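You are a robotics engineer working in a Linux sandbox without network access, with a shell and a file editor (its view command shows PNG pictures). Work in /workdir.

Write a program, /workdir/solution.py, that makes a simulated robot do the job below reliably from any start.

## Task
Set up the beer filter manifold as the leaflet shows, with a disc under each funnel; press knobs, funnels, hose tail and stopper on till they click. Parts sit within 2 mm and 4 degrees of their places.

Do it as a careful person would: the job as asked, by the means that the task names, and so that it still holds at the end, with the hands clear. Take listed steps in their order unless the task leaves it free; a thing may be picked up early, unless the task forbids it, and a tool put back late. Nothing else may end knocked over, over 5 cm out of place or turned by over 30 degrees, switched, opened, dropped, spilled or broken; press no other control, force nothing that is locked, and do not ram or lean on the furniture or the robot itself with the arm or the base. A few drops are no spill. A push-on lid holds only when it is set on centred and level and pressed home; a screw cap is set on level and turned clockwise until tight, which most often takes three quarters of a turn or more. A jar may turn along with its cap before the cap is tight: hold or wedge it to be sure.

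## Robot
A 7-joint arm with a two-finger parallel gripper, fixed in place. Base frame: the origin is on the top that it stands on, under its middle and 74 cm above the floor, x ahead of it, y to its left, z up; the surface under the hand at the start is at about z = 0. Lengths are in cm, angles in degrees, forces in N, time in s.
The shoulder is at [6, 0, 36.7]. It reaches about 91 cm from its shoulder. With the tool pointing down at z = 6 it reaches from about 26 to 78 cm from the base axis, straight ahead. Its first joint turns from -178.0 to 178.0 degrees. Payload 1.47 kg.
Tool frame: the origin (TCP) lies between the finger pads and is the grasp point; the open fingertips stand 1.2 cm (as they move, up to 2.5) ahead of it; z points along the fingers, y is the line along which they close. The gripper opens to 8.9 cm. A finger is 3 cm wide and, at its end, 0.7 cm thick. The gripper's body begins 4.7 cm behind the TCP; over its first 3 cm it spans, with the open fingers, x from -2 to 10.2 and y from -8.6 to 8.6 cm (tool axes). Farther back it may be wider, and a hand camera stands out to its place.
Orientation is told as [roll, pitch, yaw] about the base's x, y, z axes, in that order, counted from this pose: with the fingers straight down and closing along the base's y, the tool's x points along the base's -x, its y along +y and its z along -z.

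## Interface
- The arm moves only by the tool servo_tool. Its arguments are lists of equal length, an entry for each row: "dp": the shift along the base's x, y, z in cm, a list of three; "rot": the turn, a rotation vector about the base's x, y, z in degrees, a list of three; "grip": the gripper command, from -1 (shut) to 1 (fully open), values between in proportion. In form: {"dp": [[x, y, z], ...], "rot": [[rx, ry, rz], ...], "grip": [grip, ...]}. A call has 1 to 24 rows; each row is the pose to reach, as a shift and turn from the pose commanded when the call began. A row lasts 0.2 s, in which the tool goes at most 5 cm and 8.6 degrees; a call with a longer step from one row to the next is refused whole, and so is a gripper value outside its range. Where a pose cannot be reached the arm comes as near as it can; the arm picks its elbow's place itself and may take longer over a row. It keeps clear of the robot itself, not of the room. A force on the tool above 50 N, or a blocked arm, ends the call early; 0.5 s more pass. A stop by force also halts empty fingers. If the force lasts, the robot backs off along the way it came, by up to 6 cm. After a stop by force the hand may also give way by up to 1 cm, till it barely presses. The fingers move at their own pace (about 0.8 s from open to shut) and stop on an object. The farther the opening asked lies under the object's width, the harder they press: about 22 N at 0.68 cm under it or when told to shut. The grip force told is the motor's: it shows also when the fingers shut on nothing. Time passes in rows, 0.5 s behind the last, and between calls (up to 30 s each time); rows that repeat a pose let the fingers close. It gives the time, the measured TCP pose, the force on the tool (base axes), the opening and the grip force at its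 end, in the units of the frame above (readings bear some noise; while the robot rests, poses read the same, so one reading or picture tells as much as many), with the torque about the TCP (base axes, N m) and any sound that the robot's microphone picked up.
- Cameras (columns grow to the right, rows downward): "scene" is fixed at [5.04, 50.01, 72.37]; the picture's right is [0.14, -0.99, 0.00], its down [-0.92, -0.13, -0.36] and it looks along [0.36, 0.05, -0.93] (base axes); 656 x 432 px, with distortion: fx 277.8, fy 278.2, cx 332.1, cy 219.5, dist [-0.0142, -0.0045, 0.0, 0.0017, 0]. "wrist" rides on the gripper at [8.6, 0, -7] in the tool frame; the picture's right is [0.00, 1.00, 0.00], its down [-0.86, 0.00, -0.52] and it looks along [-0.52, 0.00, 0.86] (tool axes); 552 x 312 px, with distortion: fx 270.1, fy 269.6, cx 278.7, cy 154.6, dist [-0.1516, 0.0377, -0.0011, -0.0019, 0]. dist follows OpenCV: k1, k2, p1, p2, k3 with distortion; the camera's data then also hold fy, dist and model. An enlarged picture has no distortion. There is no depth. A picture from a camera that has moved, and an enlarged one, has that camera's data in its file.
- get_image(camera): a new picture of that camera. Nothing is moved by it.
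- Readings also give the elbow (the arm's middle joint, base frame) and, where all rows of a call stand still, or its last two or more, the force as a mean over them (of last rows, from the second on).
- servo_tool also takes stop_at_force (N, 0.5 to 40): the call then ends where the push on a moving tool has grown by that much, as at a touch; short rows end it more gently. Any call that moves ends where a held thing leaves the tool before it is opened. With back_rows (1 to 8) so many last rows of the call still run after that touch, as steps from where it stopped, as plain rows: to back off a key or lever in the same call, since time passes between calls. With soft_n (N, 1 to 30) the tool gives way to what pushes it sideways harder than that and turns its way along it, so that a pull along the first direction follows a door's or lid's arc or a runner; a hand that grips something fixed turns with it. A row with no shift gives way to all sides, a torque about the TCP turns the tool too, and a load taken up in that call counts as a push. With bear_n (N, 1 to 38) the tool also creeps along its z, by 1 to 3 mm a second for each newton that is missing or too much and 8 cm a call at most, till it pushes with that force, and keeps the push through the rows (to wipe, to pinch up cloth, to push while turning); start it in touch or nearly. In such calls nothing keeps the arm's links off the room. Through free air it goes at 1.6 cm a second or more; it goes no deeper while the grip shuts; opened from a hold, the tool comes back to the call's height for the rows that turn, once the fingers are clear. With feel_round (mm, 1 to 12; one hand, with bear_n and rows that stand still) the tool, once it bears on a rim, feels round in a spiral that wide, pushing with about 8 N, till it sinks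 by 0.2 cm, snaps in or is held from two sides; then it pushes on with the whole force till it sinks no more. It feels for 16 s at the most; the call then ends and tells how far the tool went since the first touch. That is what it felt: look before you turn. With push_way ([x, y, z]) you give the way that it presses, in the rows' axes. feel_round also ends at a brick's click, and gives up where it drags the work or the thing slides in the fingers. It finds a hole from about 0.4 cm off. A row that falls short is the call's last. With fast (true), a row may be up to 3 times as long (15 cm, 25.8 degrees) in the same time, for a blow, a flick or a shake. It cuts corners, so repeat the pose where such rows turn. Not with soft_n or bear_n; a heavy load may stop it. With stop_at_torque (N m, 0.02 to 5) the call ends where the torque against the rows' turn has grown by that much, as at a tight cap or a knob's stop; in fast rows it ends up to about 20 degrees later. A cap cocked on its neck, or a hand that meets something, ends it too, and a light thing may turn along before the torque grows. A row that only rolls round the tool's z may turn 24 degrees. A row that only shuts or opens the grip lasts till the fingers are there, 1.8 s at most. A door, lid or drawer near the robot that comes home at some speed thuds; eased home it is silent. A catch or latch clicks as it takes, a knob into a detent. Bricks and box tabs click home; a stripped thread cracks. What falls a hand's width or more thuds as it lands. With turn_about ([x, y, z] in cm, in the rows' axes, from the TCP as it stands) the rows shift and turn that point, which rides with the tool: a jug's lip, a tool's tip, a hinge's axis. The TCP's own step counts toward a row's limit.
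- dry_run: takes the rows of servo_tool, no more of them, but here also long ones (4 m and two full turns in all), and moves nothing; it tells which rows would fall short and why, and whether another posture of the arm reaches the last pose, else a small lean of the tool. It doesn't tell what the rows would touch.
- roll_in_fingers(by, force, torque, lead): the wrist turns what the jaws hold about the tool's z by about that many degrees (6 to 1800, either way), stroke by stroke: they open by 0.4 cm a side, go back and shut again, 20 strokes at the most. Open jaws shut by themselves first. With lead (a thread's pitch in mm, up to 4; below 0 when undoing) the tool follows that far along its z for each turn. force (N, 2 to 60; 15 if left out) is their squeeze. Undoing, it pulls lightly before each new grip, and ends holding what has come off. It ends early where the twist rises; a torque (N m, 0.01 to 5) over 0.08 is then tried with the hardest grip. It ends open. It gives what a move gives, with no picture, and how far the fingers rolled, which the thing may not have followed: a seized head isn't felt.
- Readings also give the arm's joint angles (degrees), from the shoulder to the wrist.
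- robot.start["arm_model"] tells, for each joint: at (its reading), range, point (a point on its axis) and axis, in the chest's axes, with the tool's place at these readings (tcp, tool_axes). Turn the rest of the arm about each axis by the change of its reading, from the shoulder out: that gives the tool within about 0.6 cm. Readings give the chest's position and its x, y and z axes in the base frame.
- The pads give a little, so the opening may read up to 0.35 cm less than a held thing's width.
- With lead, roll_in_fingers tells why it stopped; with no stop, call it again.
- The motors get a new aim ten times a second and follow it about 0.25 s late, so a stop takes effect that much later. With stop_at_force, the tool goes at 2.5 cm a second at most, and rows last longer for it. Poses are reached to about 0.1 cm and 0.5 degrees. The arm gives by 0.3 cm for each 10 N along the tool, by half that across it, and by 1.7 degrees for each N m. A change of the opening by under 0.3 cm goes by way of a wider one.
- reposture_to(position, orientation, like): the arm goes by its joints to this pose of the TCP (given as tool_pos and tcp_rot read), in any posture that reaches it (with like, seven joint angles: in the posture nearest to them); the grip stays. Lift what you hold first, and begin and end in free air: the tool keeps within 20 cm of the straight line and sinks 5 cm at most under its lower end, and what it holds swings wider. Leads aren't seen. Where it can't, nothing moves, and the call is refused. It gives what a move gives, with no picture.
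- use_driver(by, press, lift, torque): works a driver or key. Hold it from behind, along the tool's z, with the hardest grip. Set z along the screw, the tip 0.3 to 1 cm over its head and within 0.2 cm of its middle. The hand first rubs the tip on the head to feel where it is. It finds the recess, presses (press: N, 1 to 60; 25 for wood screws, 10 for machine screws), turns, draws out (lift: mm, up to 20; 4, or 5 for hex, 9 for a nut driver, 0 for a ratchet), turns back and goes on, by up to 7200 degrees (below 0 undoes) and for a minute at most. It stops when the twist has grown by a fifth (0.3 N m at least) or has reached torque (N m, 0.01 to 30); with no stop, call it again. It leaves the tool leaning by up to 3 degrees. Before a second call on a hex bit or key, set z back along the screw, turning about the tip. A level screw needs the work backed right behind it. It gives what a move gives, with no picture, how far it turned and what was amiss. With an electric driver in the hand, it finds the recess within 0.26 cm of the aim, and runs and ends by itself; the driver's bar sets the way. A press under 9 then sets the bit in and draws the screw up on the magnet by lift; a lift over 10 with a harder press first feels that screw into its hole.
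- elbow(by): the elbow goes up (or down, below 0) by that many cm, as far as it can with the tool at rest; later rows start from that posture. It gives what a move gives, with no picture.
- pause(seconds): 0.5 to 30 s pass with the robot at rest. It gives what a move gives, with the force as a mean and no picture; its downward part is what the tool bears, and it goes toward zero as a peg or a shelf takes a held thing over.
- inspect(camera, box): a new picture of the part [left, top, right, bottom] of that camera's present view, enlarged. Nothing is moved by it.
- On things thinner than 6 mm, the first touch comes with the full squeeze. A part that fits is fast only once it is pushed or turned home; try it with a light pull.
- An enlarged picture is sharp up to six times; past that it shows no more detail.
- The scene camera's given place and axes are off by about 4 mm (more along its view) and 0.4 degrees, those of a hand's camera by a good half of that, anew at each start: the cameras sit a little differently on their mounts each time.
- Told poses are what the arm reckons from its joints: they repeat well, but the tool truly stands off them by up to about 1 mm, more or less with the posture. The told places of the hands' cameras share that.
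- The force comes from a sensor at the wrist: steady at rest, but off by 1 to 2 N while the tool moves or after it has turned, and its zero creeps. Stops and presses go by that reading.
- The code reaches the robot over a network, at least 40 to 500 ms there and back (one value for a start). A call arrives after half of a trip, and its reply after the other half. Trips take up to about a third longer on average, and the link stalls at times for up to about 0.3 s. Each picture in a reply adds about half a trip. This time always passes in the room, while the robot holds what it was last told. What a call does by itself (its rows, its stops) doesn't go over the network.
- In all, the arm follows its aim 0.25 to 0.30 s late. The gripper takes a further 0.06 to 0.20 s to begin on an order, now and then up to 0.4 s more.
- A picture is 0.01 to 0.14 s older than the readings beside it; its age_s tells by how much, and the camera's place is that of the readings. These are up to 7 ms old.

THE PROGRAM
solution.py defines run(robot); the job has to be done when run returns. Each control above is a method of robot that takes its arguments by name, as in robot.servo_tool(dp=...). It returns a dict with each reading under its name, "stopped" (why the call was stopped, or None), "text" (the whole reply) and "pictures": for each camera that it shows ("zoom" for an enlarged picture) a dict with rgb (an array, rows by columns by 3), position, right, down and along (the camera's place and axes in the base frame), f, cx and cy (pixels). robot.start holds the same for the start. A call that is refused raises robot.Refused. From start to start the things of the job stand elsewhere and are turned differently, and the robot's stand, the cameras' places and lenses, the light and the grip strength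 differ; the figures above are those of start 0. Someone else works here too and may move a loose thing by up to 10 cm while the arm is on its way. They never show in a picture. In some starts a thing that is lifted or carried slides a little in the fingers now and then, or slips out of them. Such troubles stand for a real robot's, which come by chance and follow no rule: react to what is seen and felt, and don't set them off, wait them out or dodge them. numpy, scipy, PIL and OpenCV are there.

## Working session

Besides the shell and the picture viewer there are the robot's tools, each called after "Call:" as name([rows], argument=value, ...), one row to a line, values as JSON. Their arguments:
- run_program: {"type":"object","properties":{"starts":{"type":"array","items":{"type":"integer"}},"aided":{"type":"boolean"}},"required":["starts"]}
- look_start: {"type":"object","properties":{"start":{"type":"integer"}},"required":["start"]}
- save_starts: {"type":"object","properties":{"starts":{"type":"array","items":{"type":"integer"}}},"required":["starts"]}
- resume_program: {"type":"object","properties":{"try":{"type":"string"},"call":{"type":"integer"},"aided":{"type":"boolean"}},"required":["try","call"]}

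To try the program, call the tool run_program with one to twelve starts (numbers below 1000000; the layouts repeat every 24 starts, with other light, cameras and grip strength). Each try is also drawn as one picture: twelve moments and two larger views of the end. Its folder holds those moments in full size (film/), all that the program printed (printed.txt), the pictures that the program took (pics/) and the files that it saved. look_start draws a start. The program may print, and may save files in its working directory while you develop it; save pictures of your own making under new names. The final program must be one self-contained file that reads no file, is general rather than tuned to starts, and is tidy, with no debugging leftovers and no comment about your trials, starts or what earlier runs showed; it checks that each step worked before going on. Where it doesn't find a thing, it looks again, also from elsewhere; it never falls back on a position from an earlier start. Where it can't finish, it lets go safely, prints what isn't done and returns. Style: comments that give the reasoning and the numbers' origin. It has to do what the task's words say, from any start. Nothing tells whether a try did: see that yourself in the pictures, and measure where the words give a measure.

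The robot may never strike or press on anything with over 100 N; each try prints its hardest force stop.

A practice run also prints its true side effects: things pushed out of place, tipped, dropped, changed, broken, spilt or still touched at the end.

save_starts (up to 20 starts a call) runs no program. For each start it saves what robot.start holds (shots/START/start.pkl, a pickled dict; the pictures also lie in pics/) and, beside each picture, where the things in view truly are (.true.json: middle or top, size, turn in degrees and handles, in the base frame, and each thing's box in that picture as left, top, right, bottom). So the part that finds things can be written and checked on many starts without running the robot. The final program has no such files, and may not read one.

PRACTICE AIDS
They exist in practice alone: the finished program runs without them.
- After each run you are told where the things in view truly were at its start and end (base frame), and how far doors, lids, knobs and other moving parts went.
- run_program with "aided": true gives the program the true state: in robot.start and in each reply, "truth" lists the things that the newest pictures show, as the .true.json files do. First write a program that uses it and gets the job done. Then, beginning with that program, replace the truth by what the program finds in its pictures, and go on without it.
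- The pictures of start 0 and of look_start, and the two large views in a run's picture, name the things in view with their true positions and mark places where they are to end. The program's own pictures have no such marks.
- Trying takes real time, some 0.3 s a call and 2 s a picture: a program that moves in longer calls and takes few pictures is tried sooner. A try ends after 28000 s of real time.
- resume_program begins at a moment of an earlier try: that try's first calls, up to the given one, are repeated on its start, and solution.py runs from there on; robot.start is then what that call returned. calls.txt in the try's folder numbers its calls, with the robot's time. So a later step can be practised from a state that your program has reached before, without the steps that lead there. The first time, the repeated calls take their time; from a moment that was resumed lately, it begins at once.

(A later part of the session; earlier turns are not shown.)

```bash
cd /workdir; cat src/h_job.py
```

```text
PUSH = 9.0  # N: most clicks take less, and the pads begin to slip at 13
PRESS = 15.0  # N: for a stiff click, once the part is in its seat
DRAG = 35.0  # N: the manifold slides at 13 to 17, so twice that means that it has met something
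STIFFNESS = 22.0  # N for each cm that the tool is sent on after it has touched
PATIENCE = 24  # steps in a row that may bring no part onto the manifold


class Job:
    """Takes the parts to the manifold one by one, in the leaflet's order, and checks each."""

    def __init__(self, robot):
        self.arm = Arm(robot)
        self.planner = Planner(self.arm)
        self.bench = Bench(self.arm, self.planner)
        # What needs a fresh look after a setback: spots on the table, stations, or everything.
        self.stale, self.unsure, self.lost, self.searches = [], [], True, 0

    def next_kind(self):
        return next((kind for kind in KINDS if any(station.wants() is kind for station in self.bench.stations)), None)

    def work(self):
        self.arm.line(Pose([*self.arm.tool.place[:2], 42], self.arm.tool.axes), 4)
        most, idle = 0, 0
        while self.next_kind():
            if idle == PATIENCE:
                raise Setback(f"a {self.next_kind().name} could not be put on")
            try:
                self.step(self.next_kind())
            except Setback as setback:
                print(f"Looking again, as {setback}.")
                if isinstance(setback, Dropped):
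                    self.stale.append(self.arm.tool.place)
                    self.arm.shift(5 * UP, 1.0)
            done = sum(station.filled for station in self.bench.stations)
            most, idle, self.searches = (done, 0, 0) if done > most else (most, idle + 1, self.searches)

    def step(self, kind):
        """Clear up what the last step left in doubt, or else move the next part."""
        if self.arm.load:
            self.set_down(self.arm.load.kind.resting(self.bench.clear_ground(self.arm.tool.place), 0))
        elif self.lost:
            self.bench.survey()
            self.stale, self.lost = [], False
        elif self.unsure:
            self.examine(self.unsure.pop())
        else:
            self.move(self.find(kind))
            back = self.bench.home.place - self.bench.manifold.place
            if np.linalg.norm(back) > 3 and self.bench.can_shift(back):
                self.shove(back)
        if self.next_kind() is None:
            self.review()

    def move(self, thing):
        trip = self.plan(thing)
        # The seat is measured with the hand still empty, unless the part itself is in the way.
        is_sighted = trip.station and apart(thing.middle, trip.goal.place) > 4
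        if is_sighted:
            self.sight(trip)
        self.approach(trip)
        self.take(trip)
        if trip.station:
            self.put_on(trip, is_sighted)
        else:
            self.set_down(trip.goal)

    def find(self, kind):
        """The next part of the kind. Toppled ones go first, as they need most room on the manifold."""
        bench = self.bench
        while self.stale:
            bench.look_round(self.stale.pop())
        things = [thing for thing in bench.loose if thing.kind is kind]
        if not things:
            # In turn: on the whole table, under things, and on the manifold itself.
            self.searches += 1
            if self.searches % 3 == 1:
                self.lost = True
            elif self.searches % 3 == 2:
                bench.look_under()
            else:
                self.unsure = [station for station in bench.stations if station.wants() is kind]
            raise Setback(f"no {kind.name} showed")
        return max(things, key=lambda thing: (thing.score > SURE, thing.tilt > 4, -apart(thing.middle, bench.manifold.place)))

    def plan(self, thing):
        """A trip to a seat or else, if the part is hemmed in or the wrong way up, to clear ground."""
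        bench, kind = self.bench, thing.kind
        stations = sorted((station for station in bench.stations if station.wants() is kind),
                          key=lambda station: apart(station.seat(bench.manifold).place, thing.middle) > 3)
        # The fingertips that hold a disc land on the head's rim, and it sinks the rest of the way between them.
        shorts, slides = [1.7] if kind is DISC else [0, kind.entry / 2], (0, 3.5, -3.5) if kind.lowest(thing.pose) < 0.4 else [0]
        for slide, short, station in itertools.product(slides, shorts, stations):
            goal = station.seat(bench.manifold).shifted(short * UP)
            trip = self.planner.trip(thing, goal, station.blocks(bench.manifold), bench.blocks(thing, station), slide)
            if trip:
                trip.station = station
                return trip
        trip = self.hop(thing, slides, bench.blocks(thing))
        if trip:
            return trip
        if bench.bears_out(thing) and self.make_room(thing, slides):
            raise Setback(f"the manifold had to be drawn away from the {kind.name}")
        self.doubt(thing)
        raise Setback(f"there is no way to grasp the {kind.name}")

    def doubt(self, thing):
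        """Have the part looked for afresh, with less trust in the way it was last seen."""
        self.bench.loose.remove(thing)
        self.bench.doubted.append(thing)
        self.stale.append(thing.middle)
        # One look-alike after another means that the part itself is somewhere else.
        self.lost |= sum(other.score < SURE for other in self.bench.doubted[-2:]) == 2

    def hop(self, thing, slides, blocks):
        """A trip to clear ground that leaves the part as near upright as may be, or None."""
        spot = self.bench.clear_ground(thing.middle, thing)
        for slide, tilt, swerve in itertools.product(slides, thing.kind.tilts, (0, 70, -70)):
            goal = thing.kind.resting(spot, tilt, bearing(SHOULDER - spot) + swerve)
            is_worth = tilt < thing.tilt + 15 and (tilt % 180 or not swerve) and not thing.is_like(Thing(thing.kind, goal, 1.0), 5)
            trip = is_worth and self.planner.trip(thing, goal, [], blocks, slide)
            if trip:
                return trip
        return None

    def make_room(self, thing, slides):
        """Draw the manifold as little as lets the hand get at the part. False if that is no help."""
        bench, others = self.bench, self.bench.surroundings(thing)
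        trip = self.hop(thing, slides, others)
        for far, way in itertools.product((4, 8, 12, 16) if trip else [], range(0, 360, 45)):
            shift = far * bench.manifold.axes @ level(way)
            # A part of the shift has to be enough, as the pipe may slip between the pads.
            blocks = others + bench.manifold_blocks(bench.manifold.shifted(0.8 * shift))
            stances = (self.planner.stance(thing.pose, trip.grasp, blocks, True, slide) for slide in slides)
            if bench.can_shift(shift) and any(stances) and self.shove(shift):
                return True
        return False

    def shove(self, shift):
        """Take the manifold by the pipe, beside the middle socket, and draw it over the table. False if it can't be held."""
        arm, bench = self.arm, self.bench
        balls, along = working_hand(2 * PIPE), bench.manifold.axes[:, 0]
        # The fingertips reach 1.2 cm past the pipe's axis. Tipped round that axis, the hand passes beside the heads and funnels.
        tools = [hand(middle + UP * (fingertip(2 * PIPE) - 1.2), bearing(along) + back).turned(tip * along, middle)
                 for middle in bench.manifold.apply([[-4.75, 0, 3.7], [4.75, 0, 3.7]]) for back in (0, 180) for tip in (0, 50, -50)]
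        gaps = room(tools, balls, bench.manifold_blocks(bench.manifold)[1:])
        ways = [[tool.shifted(shift * share) for share in (1, 0.5, 0)] + [backed(tool, 10)] for tool in tools]
        stance = self.planner.best(ways, balls, bench.surroundings(), 0.2, np.where(gaps > 0.2, 2 * np.minimum(gaps, 2), -np.inf))
        if stance is None:
            return False
        arm.open_to(2 * PIPE + ROOM)
        bench.go(stance.arrival, stance.joints)
        if arm.line(stance.tool.shifted(-shift), 0.4, stop_at_force=TOUCH):
            arm.open_to(0)
            start = arm.tool.place
            arm.shift(shift, 0.3, stop_at_force=DRAG)
            arm.line(Pose(arm.tool.place, arm.aim.axes))  # the arm lags under the load, and would spring on when it lets go
            bench.manifold = bench.manifold.shifted((arm.tool.place - start) * [1, 1, 0])
        else:
            self.planner.failed.append(stance.arrival)
        self.let_go(2 * PIPE)
        bench.views_of(bench.manifold.place + 6 * UP, 14, 28, [bearing(along) + 90])
        bench.realign(np.zeros(3))
        return True

    def approach(self, trip):
        """Bring the open fingers round the part, looking at it twice on the way."""
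        self.arm.open_to(trip.grasp.width + ROOM)
        self.bench.go(trip.pick.arrival, trip.pick.joints)
        try:
            for distance in (4.0, 0.0):
                self.close_in(trip, distance)
        except Setback:
            self.planner.failed.append(trip.pick.tool)
            self.arm.shift(trip.pick.slide, 1.0)
            self.arm.line(trip.pick.arrival, 1.0)
            raise
        self.arm.trim(trip.pick.tool)

    def close_in(self, trip, distance):
        """Correct the trip by a close look, and go on till the hand is that far from the grasp."""
        arm, bench, thing = self.arm, self.bench, trip.thing
        seen = bench.close_look(thing)
        if seen is None:
            self.doubt(thing)
            raise Setback(f"the {thing.kind.name} is not where it was")
        bench.loose[bench.loose.index(thing)] = seen
        if not seen.is_like(thing, 0.8):
            raise Setback(f"the {thing.kind.name} lies otherwise than it seemed")
        tool = trip.pick.tool.turned(swing(thing.pose.axis, seen.pose.axis), thing.middle).shifted(seen.middle - thing.middle)
        trip.thing, trip.pick.tool = seen, tool
        corners = [arm.aim, backed(tool.shifted(trip.pick.slide), distance)] + [tool] * (distance == 0)
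        if not arm.can_reach(tool) or not arm.rows(through(corners, 0.4), stop_at_force=TOUCH):
            self.stale.append(thing.middle)
            raise Setback(f"the hand did not get to the {thing.kind.name}")

    def take(self, trip):
        self.arm.open_to(0)
        if abs(self.arm.gap - trip.grasp.width) > 0.4:
            self.planner.failed.append(trip.pick.tool)
            self.doubt(trip.thing)
            self.let_go(max(self.arm.gap, trip.grasp.width), trip.pick.slide)
            raise Setback(f"the fingers did not close on the {trip.thing.kind.name}")
        self.bench.loose.remove(trip.thing)
        self.arm.load = trip.grasp
        # Straight up, as it may stand in a rack.
        out = self.arm.aim.shifted(trip.pick.slide)
        self.arm.rows(through([self.arm.aim, out, out.shifted(6 * UP)], 0.5))

    def let_go(self, width, slide=0.0):
        self.arm.load = None
        self.arm.open_to(width + ROOM)
        out = self.arm.aim.shifted(slide)
        self.arm.rows(through([self.arm.aim, out, backed(out, 7)], 1.0))

    def measure_load(self):
        """Learn from a picture how the part sits in the fingers."""
        arm, kind, pose = self.arm, self.arm.load.kind, self.arm.held()
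        view = arm.close_view(kind.middle(pose), kind.shape.bound + 0.8).reduced(pose.place, 40)
        axes, sight = arm.tool.axes, view.camera.axes
        # Between flat pads it can only slide along them and turn about the line on which they close.
        # The pads hide how wide a disc is, and so how far off; it is taken to slide along the fingers.
        spreads, plane, depths = ((FIXED, 0.1, 0.5), axes.T[1:], [0]) if kind is DISC else ((0.5, 0.1, 0.5), sight.T[:2], [0, 0.7])

        def fitted(guess):
            return fit([view], [(kind.shape, Pose())], guess, spreads, (1, 10, 1), 0.3, kind.shape.middle, axes=axes)

        fits = [fitted(pose)]
        if fits[0][1] < SURE + 0.15:
            coarse = view.reduced(pose.place, 14)
            guesses = [scan(coarse, kind, pose.turned(tilt * axes[:, 1], kind.middle(pose)).shifted(far * sight[:, 2]), 1.5, plane=plane)
                       for tilt in range(-24, 25, 8) for far in depths]
            fits += [fitted(guess.pose) for guess in sorted(guesses, key=lambda guess: -guess.score)[:4]]
        best, score = max(fits, key=lambda pair: pair[1])
        if score > LIKELY:
            arm.load.tool = best.inverse() @ arm.tool

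    def tool_for(self, goal):
        """The tool's pose, turned as little as may be, that puts the held part at the goal."""
        part = self.arm.held()
        return self.arm.tool.turned(swing(part.axis, goal.axis), part.place).shifted(goal.place - part.place)

    def set_down(self, goal):
        """Lower the held part onto the table till it touches."""
        arm, bench, grasp = self.arm, self.bench, self.arm.load
        self.measure_load()
        stances = (self.planner.stance(goal.shifted(up * UP), grasp, bench.blocks()) for up in (0, 0.5, 1.5))
        stance = next(filter(None, stances), None)
        if stance is None:
            raise Setback(f"there is no way to set the {grasp.kind.name} down")
        bench.go(stance.arrival, stance.joints)
        if arm.line(stance.tool.shifted(1.5 * UP), 0.4, stop_at_force=TOUCH):
            arm.shift(-3.5 * UP, 0.15, stop_at_force=TOUCH)
        bench.loose.append(Thing(grasp.kind, arm.held().shifted(-UP * grasp.kind.lowest(arm.held())), 1.0))
        self.let_go(grasp.width)

    def put_on(self, trip, is_sighted):
        arm, bench, station, kind = self.arm, self.bench, trip.station, trip.thing.kind
        self.unsure.append(station)
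        for attempt in range(3):
            if attempt or not is_sighted:
                self.sight(trip)
            seat = station.seat(bench.manifold)
            bench.go(trip.place.arrival.shifted((seat.place - trip.goal.place) * [1, 1, 0]), trip.place.joints)
            if is_sighted and not attempt and not bench.is_unmoved(station):
                continue
            self.measure_load()
            if self.insert(seat):
                self.let_go(trip.grasp.width)
                if kind is DISC:
                    self.square_up(station)
                view = arm.close_view(kind.middle(seat), kind.shape.bound + 0.8)
                if not self.accept(station, bench.on_station(station, station.filled, [view])[1]):
                    raise Setback(f"the {kind.name} is not home")
                return
            arm.shift(UP * (seat.place[2] + kind.entry + HOVER - arm.held().place[2]), 0.5)
        self.planner.failed.append(trip.place.tool)
        raise Setback(f"the {kind.name} did not go into its seat")

    def sight(self, trip):
        """Measure where the seat is, with the hand turned as it will be there, so that the arm's errors cancel."""
        bench, tool = self.bench, trip.place.tool
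        heading, lean = bearing(outward(tool)), max(np.degrees(np.arctan2(tool.axis @ outward(tool), -tool.axis[2])), -15)
        rim = trip.station.seat(bench.manifold).place + trip.thing.kind.entry * UP
        distance = np.linalg.norm(self.arm.camera(tool).place - trip.goal.place) + HOVER
        for swerve in (0, 90):
            view = bench.views_of(rim, 3.2, distance, [heading + swerve], lean)[0]
            bench.realign(trip.station.spot)
            if bench.locate(trip.station, view) and bench.is_ready(trip.station, view):
                return
        self.lost, self.unsure = True, [*self.unsure, trip.station]
        raise Setback(f"the {trip.station.name} is not as it was left")

    def insert(self, seat):
        """Lower the held part into its seat and push it home. False if it stays on the rim."""
        arm, kind = self.arm, self.arm.load.kind
        # What meets the seat first is the part's foot or, round a disc, the fingertips.
        lead = max(arm.held().place[2] - arm.lowest(), 0) if kind is DISC else 0
        gate = self.tool_for(seat.shifted(UP * (kind.entry + lead + 0.35)))
        if not arm.can_reach(self.tool_for(seat)) or not arm.line(gate, 0.4, stop_at_force=TOUCH):
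            return False
        arm.trim(gate)
        arm.sounds.clear()

        def push(force):
            arm.shift(UP * (seat.place[2] - force / STIFFNESS - 0.15 - arm.held().place[2]), 0.15, stop_at_force=force)
            return arm.has_clicked() or arm.held().place[2] < seat.place[2] + max(kind.entry - 0.45, 0.25)

        if kind is DISC:  # the rim is near enough, as a disc is squared up afterwards
            push(TOUCH)
            return arm.held().place[2] - lead < seat.place[2] + kind.entry + 0.5
        if not push(PUSH):
            # The chamfers catch only about 0.12 cm, which is no more than the arm's own error at times.
            arm.feel_round()
            if not push(PUSH):
                return False
        if kind.clicks and not arm.has_clicked():
            push(PRESS)
        return True

    def accept(self, station, is_seated):
        """Count the station's next part as on if it is seated and, where it must, has clicked."""
        is_home = is_seated and (self.arm.has_clicked() or not station.wants().clicks)
        if is_home:
            station.filled += 1
            self.unsure = [other for other in self.unsure if other is not station]
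            self.arm.sounds.clear()
        return is_home

    def examine(self, station):
        """Find out what a setback has left on the station, and put it right."""
        bench, kind, layer = self.bench, station.wants(), station.filled
        seen, is_seated = bench.inspect(station, layer)
        seat = station.seat(bench.manifold)
        bench.loose = [thing for thing in bench.loose if not thing.is_like(seen, 1.5)]
        if seen.score < LIKELY:
            self.stale.append(seat.place)
            if layer and not bench.inspect(station, layer - 1)[1]:
                station.filled -= 1
                self.unsure.append(station)
            return
        if self.accept(station, is_seated):
            return
        if kind is DISC:  # too little of it stands over the rim for the pads to take it again
            self.unsure.append(station)
            self.square_up(station)
            return
        if apart(seen.pose.place, seat.place) < 0.4:
            self.unsure.append(station)
            self.press(station)
            seen, is_seated = bench.inspect(self.unsure.pop(), layer)
        if not self.accept(station, is_seated):
            bench.loose.append(seen)
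            self.move(seen)

    def square_up(self, station):
        """Nudge a disc into its recess from four sides, as it may have come to rest with one edge on the rim."""
        arm, point = self.arm, station.seat(self.bench.manifold).place + UP * (DISC.entry + 0.17)
        wide, snug = 7.6, 4.4
        balls, blocks, leans = np.vstack([hand_balls(wide), hand_balls(snug)]), self.bench.blocks(station), LEANS[:7]

        def astride(heading):
            tools = [touching(point, lean, snug).turned(UP * (heading + back), point) for back in (0, 180) for lean in leans]
            return self.planner.best([[tool, tool.shifted(3 * UP)] for tool in tools], balls, blocks, 0.0, -np.abs(leans * 2) / 10)

        pairs = [list(filter(None, map(astride, (heading, heading + 90)))) for heading in range(0, 90, 10)]
        for stance in max(pairs, key=lambda pair: (len(pair), sum(stance.worth for stance in pair))):
            arm.open_to(wide)
            self.bench.go(stance.arrival, stance.joints)
            for gap in (6.0, snug):
                # The fingertips swing forward as they close.
                if not arm.line(stance.tool.shifted(stance.tool.axis * (fingertip(snug) - fingertip(gap))), 0.4, stop_at_force=TOUCH):
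                    break
                arm.open_to(gap)
            else:
                # Each pad in turn goes as far as would put the disc against the recess's other wall.
                for side in (1, -1):
                    arm.trim(stance.tool.shifted(side * (snug / 2 - 1.92) * stance.tool.axes[:, 1]))
            self.let_go(arm.gap)

    def press(self, station):
        """Press on the part's top with the fingertips; on a funnel, with one on either side of its rim."""
        arm, kind = self.arm, station.wants()
        gap, force = 4.6 if kind is FUNNEL else 0.4, PRESS if kind.clicks else TOUCH
        stances = (self.planner.stance(station.seat(self.bench.manifold), Grasp(kind, touching(UP * kind.shape.height, lean, gap), gap),
                                       self.bench.blocks(station)) for lean in LEANS[:7])
        stance = next(filter(None, stances), None)
        if stance:
            arm.open_to(gap)
            self.bench.go(stance.arrival, stance.joints)
            arm.line(stance.tool.shifted(-0.3 * UP), 0.1, stop_at_force=TOUCH)
            arm.shift(-UP * (force / STIFFNESS + 0.4), 0.06, stop_at_force=force)
            arm.shift(5 * UP, 1.0)

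    def review(self):
        """Look once more at the lids, the only parts that are still loose."""
        for station in [station for station in self.bench.stations if station.takes[-1][0] is LID]:
            if not self.bench.inspect(station, station.filled - 1)[1]:
                station.filled -= 1
                self.unsure.append(station)

    def finish(self):
        """Put down whatever is held, and leave the hand open and well above the work."""
        with contextlib.suppress(Setback):
            if self.arm.load:
                self.step(self.arm.load.kind)
        with contextlib.suppress(Setback):
            self.arm.shift(8 * UP, 1.0, stop_at_force=TOUCH)
            if not self.arm.load:
                self.arm.open_to(WIDEST)


def run(robot):
    job = Job(robot)
    try:
        job.work()
    except Setback as setback:
        print(f"Stopped, as {setback}.")
    job.finish()
    for station in job.bench.stations:
        for kind, _ in station.takes[station.filled:]:
            print(f"Not done: the {kind.name} on the {station.name}.")
```

```bash
cd /workdir; cat src/e_arm.py src/f_plan.py
```

```text
class Setback(Exception):
    """A step did not work; the job may go on from a fresh look."""


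class Refusal(Setback):
    """The robot would not make a move."""


class Dropped(Setback):
    """The held part has left the fingers."""


DOWN = np.diag([-1.0, 1.0, -1.0])  # the tool's axes at roll, pitch and yaw 0
WIDEST = 8.88


def hand(place, heading, lean=0.0):
    """A tool pose with the camera toward the heading and the fingers leaning that way from straight down."""
    return Pose(place, turn([0, 0, heading - 180]) @ DOWN @ turn([0, lean, 0]))


def fingertip(gap):
    """How far the fingertips stand ahead of the TCP: they swing on links 5.5 cm long."""
    return np.sqrt(5.5 ** 2 - (gap / 2 - 0.85) ** 2) - 3.0


def touching(point, lean, gap):
    """A tool pose with the fingertips on the point: flat, or with their lower corner if they lean."""
    axes = hand(point, 0, lean).axes
    return Pose(point - axes @ [-1.4 * np.sign(lean), 0, fingertip(gap)], axes)


def hand_balls(gap):
    """Balls (x, y, z, radius) in the tool frame that enclose the hand at this opening."""
    tip, y = fingertip(gap), gap / 2
    finger = ([(x, y + 0.35, tip - 0.33, 0.35) for x in (-1.3, -0.65, 0, 0.65, 1.3)]
              + [(x, y + 0.7, tip - back, 0.7) for x in (-1, 0, 1) for back in (1.35, 2.4, 3.5)]
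              + [(0, y + out, tip - back, 1.6) for out, back in ((1.5, 4.9), (2.6, 6.0), (3.7, 7.2), (3.2, 8.6))])
    half = finger + [(0, 1, -6.9, 2.3), (0, 3.2, -7, 2.4), (0, 2.5, -10, 3.5), (0, 2, -14, 4.1)]
    middle = ([(9.3, 0, -8.2, 2.6), (6, 0, -11, 1.6), (-4, 0, -9.2, 2.4), (-4, 0, -11.5, 2.4)]  # the camera, and the box on the back
              + [(0, 0, z, 5.2) for z in (-18, -22, -26)])
    return np.array(half + [(x, -side, z, r) for x, side, z, r in half] + middle)


def finger_screens(tool, gap):
    """The fingers as things that hide parts of a picture."""
    tip = fingertip(gap)
    fingers = [box(tool, (-1.7, low, tip - 7), (1.7, low + 1.8, tip + 0.1), 0) for low in (gap / 2 - 0.05, -gap / 2 - 1.75)]
    links = [box(tool, (-1.7, low, tip - 9), (1.7, low + 5, tip - 3.9), 0) for low in (gap / 2, -gap / 2 - 5)]
    return [(block, block.pose) for block in fingers + links]


class Kinematics:
    """The arm's joints as robot.start tells them."""

    def __init__(self, start):
        model, chest = start["arm_model"], np.array(start["chest position"])
        self.at, self.axes, self.points = np.array(model["at"]), unit(model["axis"]), np.array(model["point"]) + chest
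        self.tool = Pose(np.array(model["tcp"]) + chest, Rotation.from_matrix(np.array(model["tool_axes"]).T).as_matrix())
        # A few degrees are kept from each stop; below 30 the elbow is all but straight.
        self.limits = np.array(model["range"]) + [5.0, -5.0]
        self.limits[3] = 30, self.limits[3, 1] + 2

    def forward(self, joints):
        """For rows of joint angles: the tool's places and axes, and the joints' points and axes."""
        axes, shift, points, ways = np.tile(np.eye(3), (len(joints), 1, 1)), np.zeros((len(joints), 3)), [], []
        for j, (way, point) in enumerate(zip(self.axes, self.points)):
            points.append(axes @ point + shift)
            ways.append(axes @ way)
            axes = axes @ turn(np.outer(joints[:, j] - self.at[j], way))
            shift = points[-1] - axes @ point
        return axes @ self.tool.place + shift, axes @ self.tool.axes, np.stack(points, 1), np.stack(ways, 1)

    def poses(self, joints):
        return [Pose(*both) for both in zip(*self.forward(joints)[:2])]

    def solve(self, poses, seeds=None):
        """Joint angles for each pose, with the elbow up or else near the seeds, and whether they reach it."""
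        places, axes = np.array([p.place for p in poses]), np.array([p.axes for p in poses])
        if seeds is None:
            wrists = places - 24 * axes[:, :, 2] - SHOULDER
            base = bearing(wrists.T)
            heading = np.array([bearing(turn(swing(a[:, 2], -UP)) @ a[:, 0]) for a in axes])
            seeds = np.outer(np.ones(len(poses)), [0, 10, 0, 120, 0, 50, 0])
            seeds[:, 0], seeds[:, 6] = base, wrap(base - heading)
        joints = np.array(np.broadcast_to(seeds, (len(poses), 7)), float)
        rest = joints.copy()
        for step in range(45):
            now, now_axes, points, ways = self.forward(joints)
            # A radian of turn counts like 20 cm, about the hand's length.
            error = np.c_[places - now, 20 * np.radians(turn_vector(axes @ now_axes.transpose(0, 2, 1)))]
            rates = np.concatenate([np.cross(ways, now[:, None] - points), 20 * ways], 2)
            inverse = rates @ np.linalg.inv(rates.transpose(0, 2, 1) @ rates + (9 if step < 15 else 0.5) * np.eye(6))
            wish = np.clip(joints, *(self.limits + [6, -6]).T) - joints
            wish[:, 2] += 0.5 * (rest - joints)[:, 2]
            wish = np.radians(wish) * (step < 35)
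            change = wish + np.einsum("nji,ni->nj", inverse, error - np.einsum("nji,nj->ni", rates, wish))
            change = np.degrees(change) / np.maximum(np.abs(change).max(1, keepdims=True) / 0.3, 1)
            joints = np.clip(joints + change, *self.limits.T)
        return joints, np.linalg.norm(error, axis=1) < 0.1

    def link_balls(self, joints):
        """Balls along the forearm, from the elbow to the wrist."""
        points = self.forward(joints)[2]
        centres = np.stack([points[:, 3] + (points[:, 5] - points[:, 3]) * t for t in np.linspace(0, 1, 6)], 1)
        return np.concatenate([centres, np.full(centres.shape[:2] + (1,), 7.5)], 2)


def through(corners, step):
    """Poses that lead from the first corner straight through the others, at most that many cm and 6 degrees apart."""
    poses = []
    for a, b in zip(corners, corners[1:]):
        shift, spin = b.place - a.place, turn_vector(b.axes @ a.axes.T)
        count = int(np.ceil(max(np.linalg.norm(shift) / step, np.linalg.norm(spin) / 6) - 1e-6))
        poses += [Pose(a.place + shift * t, turn(spin * t) @ a.axes) for t in np.linspace(0, 1, count + 1)[1:]]
    return poses


class Arm:
    """The robot's controls, with the pose last commanded, the latest readings and the sounds heard.

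    Tool and aim are true poses: the robot's own, told and command, with the offset that the joints' zeros make in this posture.
    """

    def __init__(self, robot):
        self.robot, self.kinematics, self.rig, self.sounds = robot, Kinematics(robot.start), Rig(), []
        self.grip, self.load, self.is_still = 1.0, None, True
        self.note(robot.start)
        self.command, self.lens = self.told, robot.start["pictures"]["wrist"]
        self.mount = self.tool.inverse() @ Pose(self.lens["position"], np.array([self.lens[k] for k in ("right", "down", "along")]).T)

    @property
    def tool(self):
        return self.offset @ self.told

    @property
    def aim(self):
        return self.offset @ self.command

    def note(self, reading):
        if "tool_pos" in reading:
            self.told = Pose(reading["tool_pos"], Rotation.from_euler("xyz", reading["tcp_rot"], degrees=True).as_matrix() @ DOWN)
            self.joints, self.gap = np.array(reading["joint angles"]), reading["finger_gap"]
            self.offset = self.offset_at(self.joints)
        self.sounds += re.findall(r"snap|pop", " ".join(re.findall(r"heard:.*", reading["text"])))
        return reading

    def offset_at(self, joints):
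        true, reckoned = self.kinematics.poses(np.array([joints + self.rig.zeros, joints]))
        return true @ reckoned.inverse()

    def run(self, control, command, **arguments):
        """Make a call that should end with that pose commanded; True if it ran to its end."""
        try:
            stopped = self.note(getattr(self.robot, control)(**arguments))["stopped"]
        except self.robot.Refused as refusal:
            raise Refusal(f"a move was refused: {refusal}") from refusal
        self.is_still = control != "reposture_to"  # the arm is still settling when that call returns
        if stopped and "on the row's line" in stopped:
            start, way = self.command, command.place - self.command.place
            share = np.clip((self.told.place - start.place) @ way / max(way @ way, 1e-9), 0, 1)
            self.command = start.turned(share * turn_vector(command.axes @ start.axes.T), start.place).shifted(share * way)
        else:
            self.command = self.told if stopped or "bear_n" in arguments else command
        if self.load and self.gap < 0.7:  # no part is that thin
            self.load = None
            raise Dropped("it slipped out of the fingers")
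        return not stopped

    def rows(self, poses, **options):
        for first in range(0, len(poses), 24):
            batch = poses[first:first + 24]
            if not self.run("servo_tool", self.offset.inverse() @ batch[-1], **self.steps(batch), **options):
                return False
        return True

    def steps(self, poses):
        commands = [self.offset.inverse() @ pose for pose in poses]
        return dict(dp=[(pose.place - self.command.place).tolist() for pose in commands], grip=[self.grip] * len(poses),
                    rot=[turn_vector(pose.axes @ self.command.axes.T).tolist() for pose in commands])

    def line(self, goal, step=2.0, **options):
        """Go straight to the goal, by that many cm a row; True if nothing stopped the tool."""
        return self.rows(through([self.aim, goal], step), **options)

    def shift(self, by, step=2.0, **options):
        return self.line(self.aim.shifted(by), step, **options)

    def trim(self, goal, within=0.04):
        """Work off what the motors leave between the told pose and a goal close by."""
        for _ in range(3):
            miss, twist = goal.place - self.tool.place, turn_vector(goal.axes @ self.tool.axes.T)
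            if np.linalg.norm(miss) < within and np.linalg.norm(twist) < 0.5:
                break
            self.line(self.aim.turned(twist, self.aim.place).shifted(miss), 0.5)

    def can_reach(self, goal):
        poses = through([self.aim, goal], 4) or [goal]
        return "fall short" not in self.note(self.robot.dry_run(**self.steps(poses)))["text"]

    def feel_round(self):
        """Bear down with half the force at which the pads slip, and feel, in a spiral 4 mm wide, for the way in."""
        self.rows([self.aim] * 3, bear_n=7, feel_round=4, push_way=[0, 0, -1])

    def lowest(self):
        """The height of the hand's lowest point."""
        balls = placed(hand_balls(self.gap), [self.tool])[0]
        return (balls[:, 2] - balls[:, 3]).min()

    def has_clicked(self):
        """Was the last sound that of a part going home, and not that of one coming off?"""
        return self.sounds[-1:] == ["snap"]

    def open_to(self, gap):
        self.grip = float(np.clip(2 * gap / WIDEST - 1, -1, 1))
        self.rows([self.aim])

    def by_joints(self, joints, goal):
        pose = self.offset_at(joints).inverse() @ goal
        # Yaw first, so that roll and pitch come out right for a level hand too.
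        yaw = bearing((pose.axes @ DOWN)[:, 0])
        rest = turn(-yaw * UP) @ pose.axes @ DOWN
        angles = [bearing([rest[1, 1], -rest[1, 2]]), bearing([rest[0, 0], -rest[2, 0]]), yaw]
        return self.run("reposture_to", pose, position=pose.place.tolist(), orientation=np.array(angles).tolist(), like=joints.tolist())

    def held(self):
        """The pose of the part in the fingers."""
        return self.tool @ self.load.tool.inverse()

    def load_pieces(self):
        return [(self.load.kind.shape, self.held())] if self.load else []

    def camera(self, tool=None):
        return (tool or self.tool) @ self.mount @ self.rig.error

    def enlarged(self, corners):
        if not self.is_still:
            self.run("pause", self.command, seconds=0.5)
        picture = self.note(self.robot.inspect(camera="wrist", box=[int(c) for c in corners]))["pictures"]["zoom"]
        points, ways = self.kinematics.forward(self.joints[None])[2:]
        # Taking the camera's pose from the tool's keeps pictures and moves in one frame.
        return View(picture, self.tool @ self.mount, self.rig, finger_screens(self.tool, self.gap), list(zip(points[0], ways[0])))

    def close_view(self, points, room):
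        """An enlarged picture of the points, with that much room (cm) round each."""
        lens, size = self.lens, np.array(self.lens["rgb"].shape[1::-1])
        around = (np.reshape(points, (-1, 1, 3)) + room * np.vstack([np.eye(3), -np.eye(3)])).reshape(-1, 3)
        seen = self.camera().local(around)
        seen = np.c_[np.clip(seen[:, :2] / np.maximum(seen[:, 2:], 1), -1.3, 1.3), np.ones(len(seen))]
        matrix = np.array([[lens["f"], 0, lens["cx"]], [0, lens["fy"], lens["cy"]], [0, 0, 1]])
        pixels = cv2.projectPoints(seen, np.zeros(3), np.zeros(3), matrix, np.array(lens["dist"], float))[0][:, 0]
        # The picture keeps the camera's proportions, and is sharp up to six times.
        half = size / 2 * np.clip((np.ptp(pixels, axis=0) / size).max(), 1 / 5, 1)
        middle = np.clip((pixels.min(0) + pixels.max(0)) / 2, half, size - half)
        return self.enlarged([*(middle - half), *(middle + half)])
TABLE = box(Pose(), (-200, -200, -10), (200, 200, 0), 0)
# Ways keep 3 cm above the clutter, in case something has been moved. A load clears only the racks and the low parts,
# as the farther it falls if it slips, the farther it rolls.
CLUTTER, LOW_CLUTTER = (box(Pose(), (-200, -200, -10), (200, 200, top), 0) for top in (5, 0.7))
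TOUCH = 4.0  # N: the force reading is off by up to 2 while the tool moves
ROOM = 1.3  # how much wider than a part the fingers open for it
LEANS = [0] + [sign * lean for lean in (6, 13, 25, 40, 55, 70, 90, 115, 135, 155) for sign in (1, -1)]
JOINT_STEPS = np.array([2, 2, 2, 2, 4, 4, 6.0])  # degrees by which each joint moves the hand some 2 cm
LOOK_BACK = 10.0  # from this far behind a grasp, the part shows in the middle of the picture
HOVER = 3.0  # a carried part arrives this high over its seat's rim, as it may have slid down in the fingers


class Grasp:
    """A way to hold a part: the tool's pose in the part's frame, the width between the pads, and its worth."""

    def __init__(self, kind, tool, width, worth=0.0):
        self.kind, self.tool, self.width, self.worth = kind, tool, width, worth

    def balls(self):
        """The held part, in the tool's frame."""
        return placed(self.kind.balls(), [self.tool.inverse()])[0]


def working_hand(width):
    """The hand both shut on that width and opened for it."""
    return np.vstack([hand_balls(width), hand_balls(width + ROOM)])


def spun(pose, degrees):
    """The same place and axis, turned about that axis by so much from where its y is level."""
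    return Pose(pose.place, turn(UP * bearing(pose.axis)) @ turn([0, angle(pose.axis, UP), 0]) @ turn(UP * degrees))


def room(tools, balls, blocks):
    """The least gap that the balls keep from the blocks, at each of the tool's poses."""
    return clearances(placed(balls, tools), blocks).min(1)


def grasps(kind, lean, ends):
    """The grasps with the fingers at this lean to the part's axis that fit at both ends of a trip.

    An end is the part's pose there, the blocks that are there whichever way the hand is turned, and the gap to keep.
    """
    axes, depths = hand((0, 0, 0), 0, lean).axes, np.arange(-0.5, 1.6, 0.05)
    for (rank, (width, low, high)), x in itertools.product(enumerate(kind.grips), (0, -0.6, 0.6, -1.1, 1.1, -1.3, 1.3) if lean else [0]):
        # The middle of the gripped stretch comes at x on the pad (3 cm wide), and at some depth from the tip.
        along = np.linspace(low - high, high - low, 21) / 2
        cover = np.minimum(1.5 - np.abs(x + along * axes[2, 0]), depths[:, None] - along * axes[2, 2])
        firmness = np.clip(cover / 0.5, 0, 1).mean(1) * (high - low)
        tools = [Pose(UP * (low + high) / 2 - axes @ [x, 0, fingertip(width) - depth], axes) for depth in depths]
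        spare = room(tools, hand_balls(width + 0.8), drums(Pose(), kind.bulk, 0.1))
        for pose, blocks, gap in ends:
            sides = [room([frame @ tool for tool in tools], working_hand(width), blocks) for frame in (spun(pose, 0), spun(pose, 180))]
            spare = np.minimum(spare, np.maximum(*sides) - gap)
        # Pad that is left beyond the stretch keeps hold of a part that slides.
        reserve = depths + (high - low) / 2 * abs(axes[2, 2])
        worth = np.sqrt(firmness) + 0.3 * np.minimum(spare, 0.3) + 0.2 * np.minimum(reserve, 1.6)
        worth[(spare < 0) | (firmness < min(0.25, (high - low) ** 2 / 6))] = -np.inf
        # A part that is held askew or at the pad's edge turns more easily when it is pressed.
        doubt = 1.2 * rank + 0.2 * abs(x) + (0.25 + 0.007 * abs(lean) if lean else 0)
        if np.isfinite(worth.max()):
            yield Grasp(kind, tools[worth.argmax()], width, worth.max() - doubt)


def backed(tool, distance):
    """The tool drawn back from a grasp, between its own way and straight up, with the part between the fingers' planes."""
    return tool.shifted(distance * unit(UP - tool.axes[:, 1] * tool.axes[2, 1] - tool.axis))


def outward(tool):
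    """The level direction in which the open fingers come off a part, toward the camera's side."""
    return level(bearing(tool.axes[:, 1]) + 90)


def comes_free(kind, pose, slide, blocks):
    """Can the part be slid that way and then lifted, without getting deeper into any block than it is?"""
    shifts = [slide * share for share in (0, 0.3, 0.6, 1)] + [slide + up * UP for up in (0.7, 1.5, 3, 4.5, 6)]
    gaps = clearances(placed(kind.balls(), [pose.shifted(shift) for shift in shifts]), blocks)
    # A block that it is deep in is a rack, and out of a rack's hole it comes straight up and in no other way.
    return np.where(gaps[0] < -0.9, not slide.any(), gaps.min(0) > np.minimum(gaps[0], 0) - 0.25).all()


def is_near(a, b):
    return np.linalg.norm(a.place - b.place) < 2 and np.trace(a.axes.T @ b.axes) > 2.8  # turned by under 26 degrees


class Stance:
    """A pose to work at, the pose and joints with which the arm arrives for it, the room round the hand, and its worth."""

    def __init__(self, tool, arrival, joints, gap, worth):
        self.tool, self.arrival, self.joints, self.gap, self.worth = tool, arrival, joints, gap, worth
        self.slide = np.zeros(3)  # how the hand draws a part out from under something before it lifts it


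class Trip:
    """How a part gets to a goal: the grasp, and the stances in which it is taken and left."""

    def __init__(self, thing, goal, grasp, pick, place):
        self.thing, self.goal, self.grasp, self.pick, self.place = thing, goal, grasp, pick, place
        self.worth, self.station = grasp.worth + pick.worth + place.worth, None


class Planner:
    """Chooses poses and ways that the arm reaches and that keep clear of the blocks."""

    def __init__(self, arm):
        self.arm, self.kinematics, self.failed = arm, arm.kinematics, []

    def forearm_room(self, joints, blocks):
        return clearances(self.kinematics.link_balls(joints), [block for block in blocks if block not in ROBOT_STAND] + [TABLE]).min(1)

    def best(self, ways, balls, blocks, least, merits=0.0):
        """Of the ways (each a list of tool poses, from the work to where the arm arrives), the best stance, if any."""
        if not ways:
            return None
        gaps = room([pose for way in ways for pose in way], balls, blocks).reshape(len(ways), -1).min(1)
        worth = 0.5 * np.minimum(gaps, 1) + 0.08 * np.minimum(gaps, 4) + merits
        worth -= [sum(is_near(way[0], tool) or is_near(way[-1], tool) for tool in self.failed) for way in ways]
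        chosen = np.flatnonzero(gaps > least)
        if not len(chosen):
            return None
        joints, reached = self.kinematics.solve([ways[i][-1] for i in chosen])
        deepest, also = self.kinematics.solve([ways[i][0] for i in chosen], joints)
        low, high = self.kinematics.limits.T
        play = np.minimum(np.minimum(joints, deepest) - low, high - np.maximum(joints, deepest)).min(1)
        worth = worth[chosen] + 0.02 * np.minimum(play, 15) - np.abs(joints - self.arm.joints).sum(1) / 2500 - np.abs(joints[:, 2]) / 300
        worth[~reached | ~also | (self.forearm_room(deepest, blocks) < 0.5) | (np.abs(deepest - joints).max(1) > 40)] = -np.inf
        i = worth.argmax()
        way = ways[chosen[i]]
        return Stance(way[0], way[-1], joints[i], gaps[chosen[i]], worth[i]) if np.isfinite(worth[i]) else None

    def stance(self, pose, grasp, blocks, taking=False, slide=0.0):
        """The best turn of the hand round the part's axis, to bring the part to that pose or to take it from there."""
        kind, balls = grasp.kind, working_hand(grasp.width)
        tools = [spun(pose, a) @ grasp.tool for a in range(0, 360, 10)]
        tools = [tool for tool, gap in zip(tools, room(tools, balls, [TABLE]))
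                 if gap > 0.1 and tool.axis[2] < 0.05 and abs(tool.axes[2, 1]) < 0.36]
        if tools:
            tools = [tool for tool, gap in zip(tools, room(tools, balls, blocks))
                     if gap > 0 and (not slide or comes_free(kind, pose, slide * outward(tool), blocks))]
        ways, merits, screens = [], [], screens_near(blocks, pose.place) if taking and tools else []
        for tool in tools:
            out = tool.shifted(slide * outward(tool))
            arrival = backed(out, LOOK_BACK) if taking else out.shifted(UP * (kind.entry + HOVER))
            ways.append([tool, tool.shifted(slide / 2 * outward(tool))] + [out.shifted(UP * up) for up in (0, 1.5, 3.5, 6)]
                        + [backed(out, far) for far in (2, 4.5, 7)] + [arrival])
            is_hidden = is_screened(kind.middle(pose)[None] + 0.4 * UP, self.arm.camera(backed(out, 4)).place, screens)[0]
            merits.append(-0.5 * (angle(tool.axis, -UP) / 60) ** 1.5 - 1.5 * abs(tool.axes[2, 1]) - 0.5 * is_hidden)
        stance = self.best(ways, balls, blocks, 0.0, np.array(merits))
        if stance:
            stance.slide = slide * outward(stance.tool)
        return stance

    def trip(self, thing, goal, seat_blocks, blocks, slide=0.0):
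        """The best trip that brings the part to the goal, or None."""
        if not slide and not comes_free(thing.kind, thing.pose, np.zeros(3), blocks):
            return None
        # A disc on the table is so thin that the fingertips have to come closer to it.
        ends, best = [(thing.pose, [TABLE], 0.12 if thing.kind is DISC else 0.2), (goal, seat_blocks + [TABLE], 0.1)], None
        if apart(thing.middle, goal.place) < 3:
            ends.append((thing.pose, seat_blocks + [TABLE], 0.02))
        for lean in LEANS:
            for grasp in grasps(thing.kind, lean, ends):
                # No two stances are worth more than 2 together.
                pick = (best is None or grasp.worth + 2 > best.worth) and self.stance(thing.pose, grasp, blocks + seat_blocks, True, slide)
                place = pick and self.stance(goal, grasp, blocks)
                if place and (best is None or grasp.worth + pick.worth + place.worth > best.worth):
                    best = Trip(thing, goal, grasp, pick, place)
            if best and lean <= 0 and angle(thing.pose.axis, goal.axis) < 5 and min(best.pick.gap, best.place.gap) > 0.3:
                break
        return best

    def viewpoint(self, point, distance, heading, blocks, lean=15):
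        """A stance from which the point shows above the fingers, as near that heading and lean as may be."""
        ways, merits, lines = [], [], []
        for swerve, slant, far in itertools.product(range(-180, 180, 20), {lean, 5, 30}, (distance, distance + 8)):
            tool = hand((0, 0, 0), heading + swerve, slant)
            camera = self.arm.camera(tool)
            sight = far * camera.axes @ unit([0, -0.2, 1])
            ways.append([tool.shifted(point - sight - camera.place)])
            merits.append(-abs(swerve) / 100 - abs(slant - lean) / 50 - (far - distance) / 20)
            lines.append(np.c_[point - np.outer(np.linspace(0.3, 1, 15), sight), np.ones(15)])
        hidden = clearances(np.array(lines), blocks).min(1) < 0
        return self.best(ways, self.swept(), blocks + [TABLE], 2.0, np.array(merits) - 3 * hidden)

    def swept(self):
        balls = hand_balls(max(self.arm.gap, 0))
        return np.vstack([balls, self.arm.load.balls()]) if self.arm.load else balls

    def spare_room(self, poses, ends, blocks):
        """By how much the hand and its load keep more than 3 cm from the blocks, at each pose of a way between two ends."""
        gaps, places = room([*ends, *poses], self.swept(), blocks), np.array([pose.place for pose in poses])
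        # Close to either end there is only as much room as the end itself has.
        wanted = np.min([gap - 0.3 + 0.25 * np.linalg.norm(places - end.place, axis=1) for end, gap in zip(ends, gaps)], axis=0)
        return gaps[2:] - np.minimum(wanted, 3)

    def room_along(self, corners, blocks):
        """The room to spare on a way that runs straight, in joint angles, from corner to corner."""
        joints = np.vstack([np.linspace(a, b, int((np.abs(b - a) / JOINT_STEPS).max()) + 2) for a, b in zip(corners, corners[1:])])
        poses, forearm = self.kinematics.poses(joints), self.forearm_room(joints, blocks)
        return min(self.spare_room(poses, (poses[0], poses[-1]), blocks + [CLUTTER]).min(),
                   forearm.min() - min(1, forearm[0], forearm[-1]) + 0.3)

    def way(self, goal, joints, blocks):
        """Joint angles of the corners of the lowest clear way from here to the goal."""
        start, best = self.arm.joints, (-np.inf, None)
        for height in (0, 13, 18, 24, 31, 38, 45):
            for inward in (False, True):
                ends = [Pose([*end.place[:2], max(end.place[2], height)], end.axes) for end in (self.arm.tool, goal)]
                if inward:
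                    radii = [apart(end.place, SHOULDER) for end in ends]
                    ends = [end.shifted(level(bearing(end.place - SHOULDER)) * (np.clip(r, 36, 46) - r)) for end, r in zip(ends, radii)]
                tops = self.kinematics.solve(ends, np.array([start, joints]))[0]  # as near as the arm comes will do
                corners = [start, *[top for top, end in zip(tops, (start, joints)) if np.abs(top - end).max() > 2], joints]
                spare = self.room_along(corners, blocks)
                if spare >= 0:
                    return corners
                best = max(best, (spare, corners), key=lambda pair: pair[0])
        if best[0] < -1.5:
            # From a little higher up, or to another goal, there may be one.
            self.failed.append(goal)
            self.arm.shift(6 * UP, 1.0, stop_at_force=TOUCH)
            raise Setback("there is no clear way")
        return best[1]

    def travel(self, goal, joints, blocks):
        corners = self.way(goal, joints, blocks)
        # In pieces, so that the arm's own way between them keeps to the one that was checked; short ones keep a load slow.
        piece = JOINT_STEPS * (6 if self.arm.load else 22)
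        steps = np.vstack([np.linspace(a, b, int((np.abs(b - a) / piece).max()) + 2)[1:] for a, b in zip(corners, corners[1:])])
        for step, pose in zip(steps, self.kinematics.poses(steps)[:-1] + [goal]):
            try:
                arrived = self.arm.by_joints(step, pose)
            except Refusal:
                # It found no way past itself. On the same way in rows, it picks its elbow's place anew.
                arrived = self.arm.rows(self.kinematics.poses(np.linspace(self.arm.joints, step, 72))[1:-1] + [pose])
            if not arrived:
                self.failed.append(goal)
                raise Setback("the arm was stopped on its way")

    def carry(self, lane, goal, joints, blocks):
        """Bring the load to the goal above the lane's points, slowly and as low as is clear. False if that can't be done.

        A part that slips out then lands close by, and gently.
        """
        arm = self.arm
        length = np.cumsum([0, *np.linalg.norm(np.diff(lane, axis=0), axis=1)])
        shares = np.linspace(0, 1, int(max(length[-1] / 1.9, abs(joints - arm.joints)[3:].max() / 5)) + 2)
        points = np.array([np.interp(shares * length[-1], length, column) for column in lane.T]).T
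        # The hand is turned as on the joints' straight way, so that the wrist stays within its stops.
        seeds = arm.joints + np.outer(shares, joints - arm.joints)
        places, axes = self.kinematics.forward(seeds)[:2]
        swerves = wrap(bearing((points - SHOULDER).T) - bearing((places - SHOULDER).T))
        flat, heights = [Pose(*both) for both in zip(points, turn(np.outer(swerves, UP)) @ axes)], np.arange(5.0, 45)
        raised = [pose.shifted(z * UP) for pose in flat for z in heights]
        clear = self.spare_room(raised, (arm.aim, goal), blocks + [LOW_CLUTTER]).reshape(len(flat), -1) >= 0
        needed = [arm.aim.place[2], *heights[clear.argmax(1)][1:-1], goal.place[2]]
        # It climbs and sinks no more steeply than 2 in 1, except over the ends.
        climbs = (needed - 2 * np.abs(shares - shares[:, None]) * max(length[-1], len(shares) / 2)).max(1)
        poses = [pose.shifted(z * UP) for pose, z in zip(flat, climbs)]
        seeds[:, 0] += swerves
        postures, reached = self.kinematics.solve(poses, seeds)
        # In rows the arm picks its elbow's place itself, so the forearm needs room to spare.
        if not (clear.any(1) & reached).all() or self.forearm_room(postures, blocks).min() < 2 or np.abs(np.diff(postures, axis=0)).max() > 25:
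            return False
        return arm.rows(through([arm.aim, *poses], 2.0)) and arm.line(goal)
```

```bash
cd /workdir; head -30 runs/066_start131/log.txt | cut -c1-260; sed -n '/#196/,/#253/p' runs/066_start131/log.txt | cut -c1-240
```

```text
[   1    1s #1] survey
[   3    5s #2] PRINT Looking again, as there is no clear way.
[   3    5s #2] survey
[   4    9s #3] PRINT Looking again, as there is no clear way.
[   4    9s #3] survey
[ 135  145s #77]   manifold [28.32, 16.35, -0.0] -95.14 rig [-0.13, -0.06, -0.03] [-0.08, -0.27, -0.21] zeros [-0.0, 0.11, 0.06, -0.07, 0.06, 0.0, -0.02] match 0.73
[ 135  145s #77]   found nnel[24.0, 60.3, 0.0]:0.93 nnel[4.5, 55.7, 0.0]:0.93 nnel[33.3, 48.6, 0.0]:0.93 lid[23.6, 50.2, 0.0]:0.95 lid[14.8, 43.2, 0.0]:0.94 lid[2.0, 24.5, 0.0]:0.94 disc[32.3, -29.4, 1.8]:0.99 disc[31.5, -21.4, 1.8]:0.99 disc[30.8, -13.5, 1.8]
[ 136  145s #77] PLAN valve knob [44.77, 34.81, 0.0] t0 -> left valve a0 w2.4 tip [0.0, 0.25] gaps 3.89 0.8
[ 139  152s #81]   seat True 0.77 d [-0.01, 0.01]
[ 143  160s #86]   look 0.81 d [-0.09, 0.04, 0.0] tilt 0.0 low 0.0 along% 0.12
[ 146  166s #89]   look none
[ 147  169s #90] PRINT Looking again, as the valve knob is not where it was.
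[ 156  188s #100] look_round [44.67, 34.85, 1.0] gone [] new [('valve knob', [39.9, 27.9, 1.0], 0, np.float64(0.88))]
[ 157  188s #100] PLAN valve knob [39.9, 27.9, 0.0] t0 -> left valve a0 w2.4 tip [0.0, 0.25] gaps 4.45 0.83
[ 161  194s #105]   seat True 0.76 d [-0.01, -0.03]
[ 164  199s #109]   look 0.88 d [0.05, -0.1, 0.0] tilt 0.0 low 0.0 along% 0.31
[ 167  205s #112]   look 0.84 d [0.04, -0.05, 0.0] tilt 0.0 low 0.0 along% 0.41
[ 172  217s #119]   took err [-0.03, -0.05, 0.0] gap 2.4 F [-0.1, 0.0, -0.3]
[ 177  223s #121]   carry True len 16.13 of 16.04 s 5.5 calls 2 dj 9.56
[ 177  223s #122]   unmoved True 0.71 if moved [0.2, 0.0, 0.01]
[ 178  223s #123]   load 0.89 d [-0.03, -0.0, 0.01] turn [0.12, -0.13, -0.0]
[ 183  230s #126]   insert True [-0.01, -0.0, -0.03] F [0.57, -1.09, 3.1] ['snap']
[ 186  234s #129]   check valve knob True 0.89 dz 0.01 off 0.04 tilt 0.21 views 1
[ 186  234s #129] PLAN valve knob [0.37, 43.61, 0.0] t0 -> middle valve a0 w2.4 tip [0.0, 0.25] gaps 4.06 0.83
[ 189  238s #133]   seat True 0.77 d [-0.03, 0.01]
[ 192  246s #138]   look 0.88 d [-0.09, -0.06, 0.0] tilt 0.0 low 0.0 along% 0.04
[ 195  251s #141]   look 0.75 d [0.06, -0.01, 0.0] tilt 0.0 low 0.0 along% 0.21
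[ 201  263s #148]   took err [-0.07, 0.03, -0.04] gap 2.36 F [0.2, -0.1, -0.1]
[ 208  272s #151]   carry True len 37.84 of 35.17 s 8.6 calls 3 dj 17.5
[ 209  272s #152]   unmoved True 0.69 if moved [0.26, 0.0, 0.08]
[ 280  358s #196]   check valve knob True 0.91 dz 0.06 off 0.01 tilt 0.08 views 1
[ 289  358s #196] PLAN hose tail [40.5, -28.71, 0.0] t0 -> red port a-6 w2.1 tip [0.53, 1.44] gaps 2.93 0.53
[ 295  371s #200]   seat True 0.96 d [-0.01, -0.01]
[ 299  380s #205]   look 0.8 d [0.11, 0.12, 0.0] tilt 0.0 low 0.0 along% -0.44
[ 301  386s #208]   look 0.82 d [-0.01, -0.06, 0.0] tilt 0.0 low 0.0 along% -0.18
[ 307  398s #215]   took err [0.03, -0.02, -0.09] gap 2.08 F [0.0, -0.1, -0.3]
[ 315  410s #218]   carry True len 40.72 of 33.98 s 11.8 calls 3 dj 22.99
[ 316  410s #219]   unmoved True 0.74 if moved [0.29, 0.07, 0.03]
[ 317  410s #220]   load 0.77 d [-0.01, -0.01, 0.02] turn [-0.01, -0.69, 0.0]
[ 331  430s #227]     STOPPED stopped in row 3: the arm was blocked (hand on something outside); the commanded pose is now the measured one [26.75, 1.86, 8.79] [0.1, -0.7, 1.0] 2.08
[ 331  430s #227]   FEEL [0.03, -0.42, 1.27]
[ 334  432s #229]   insert True [-0.14, -0.41, 0.14] F [-1.31, -0.97, -2.93] []
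[ 337  436s #232]   check hose tail False 0.52 dz 0.11 off 0.48 tilt 0.37 views 1
[ 337  436s #232] PRINT Looking again, as the hose tail is not home.
[ 343  446s #239]   realigned 0.72 d [-0.48, 0.04] -0.95
[ 343  446s #239]   check hose tail True 0.72 dz 0.05 off 0.1 tilt 0.1 views 2
[ 353  467s #245]   PRESSED ['snap']
[ 361  479s #253]   check hose tail True 0.68 dz 0.02 off 0.08 tilt 0.08 views 2
```

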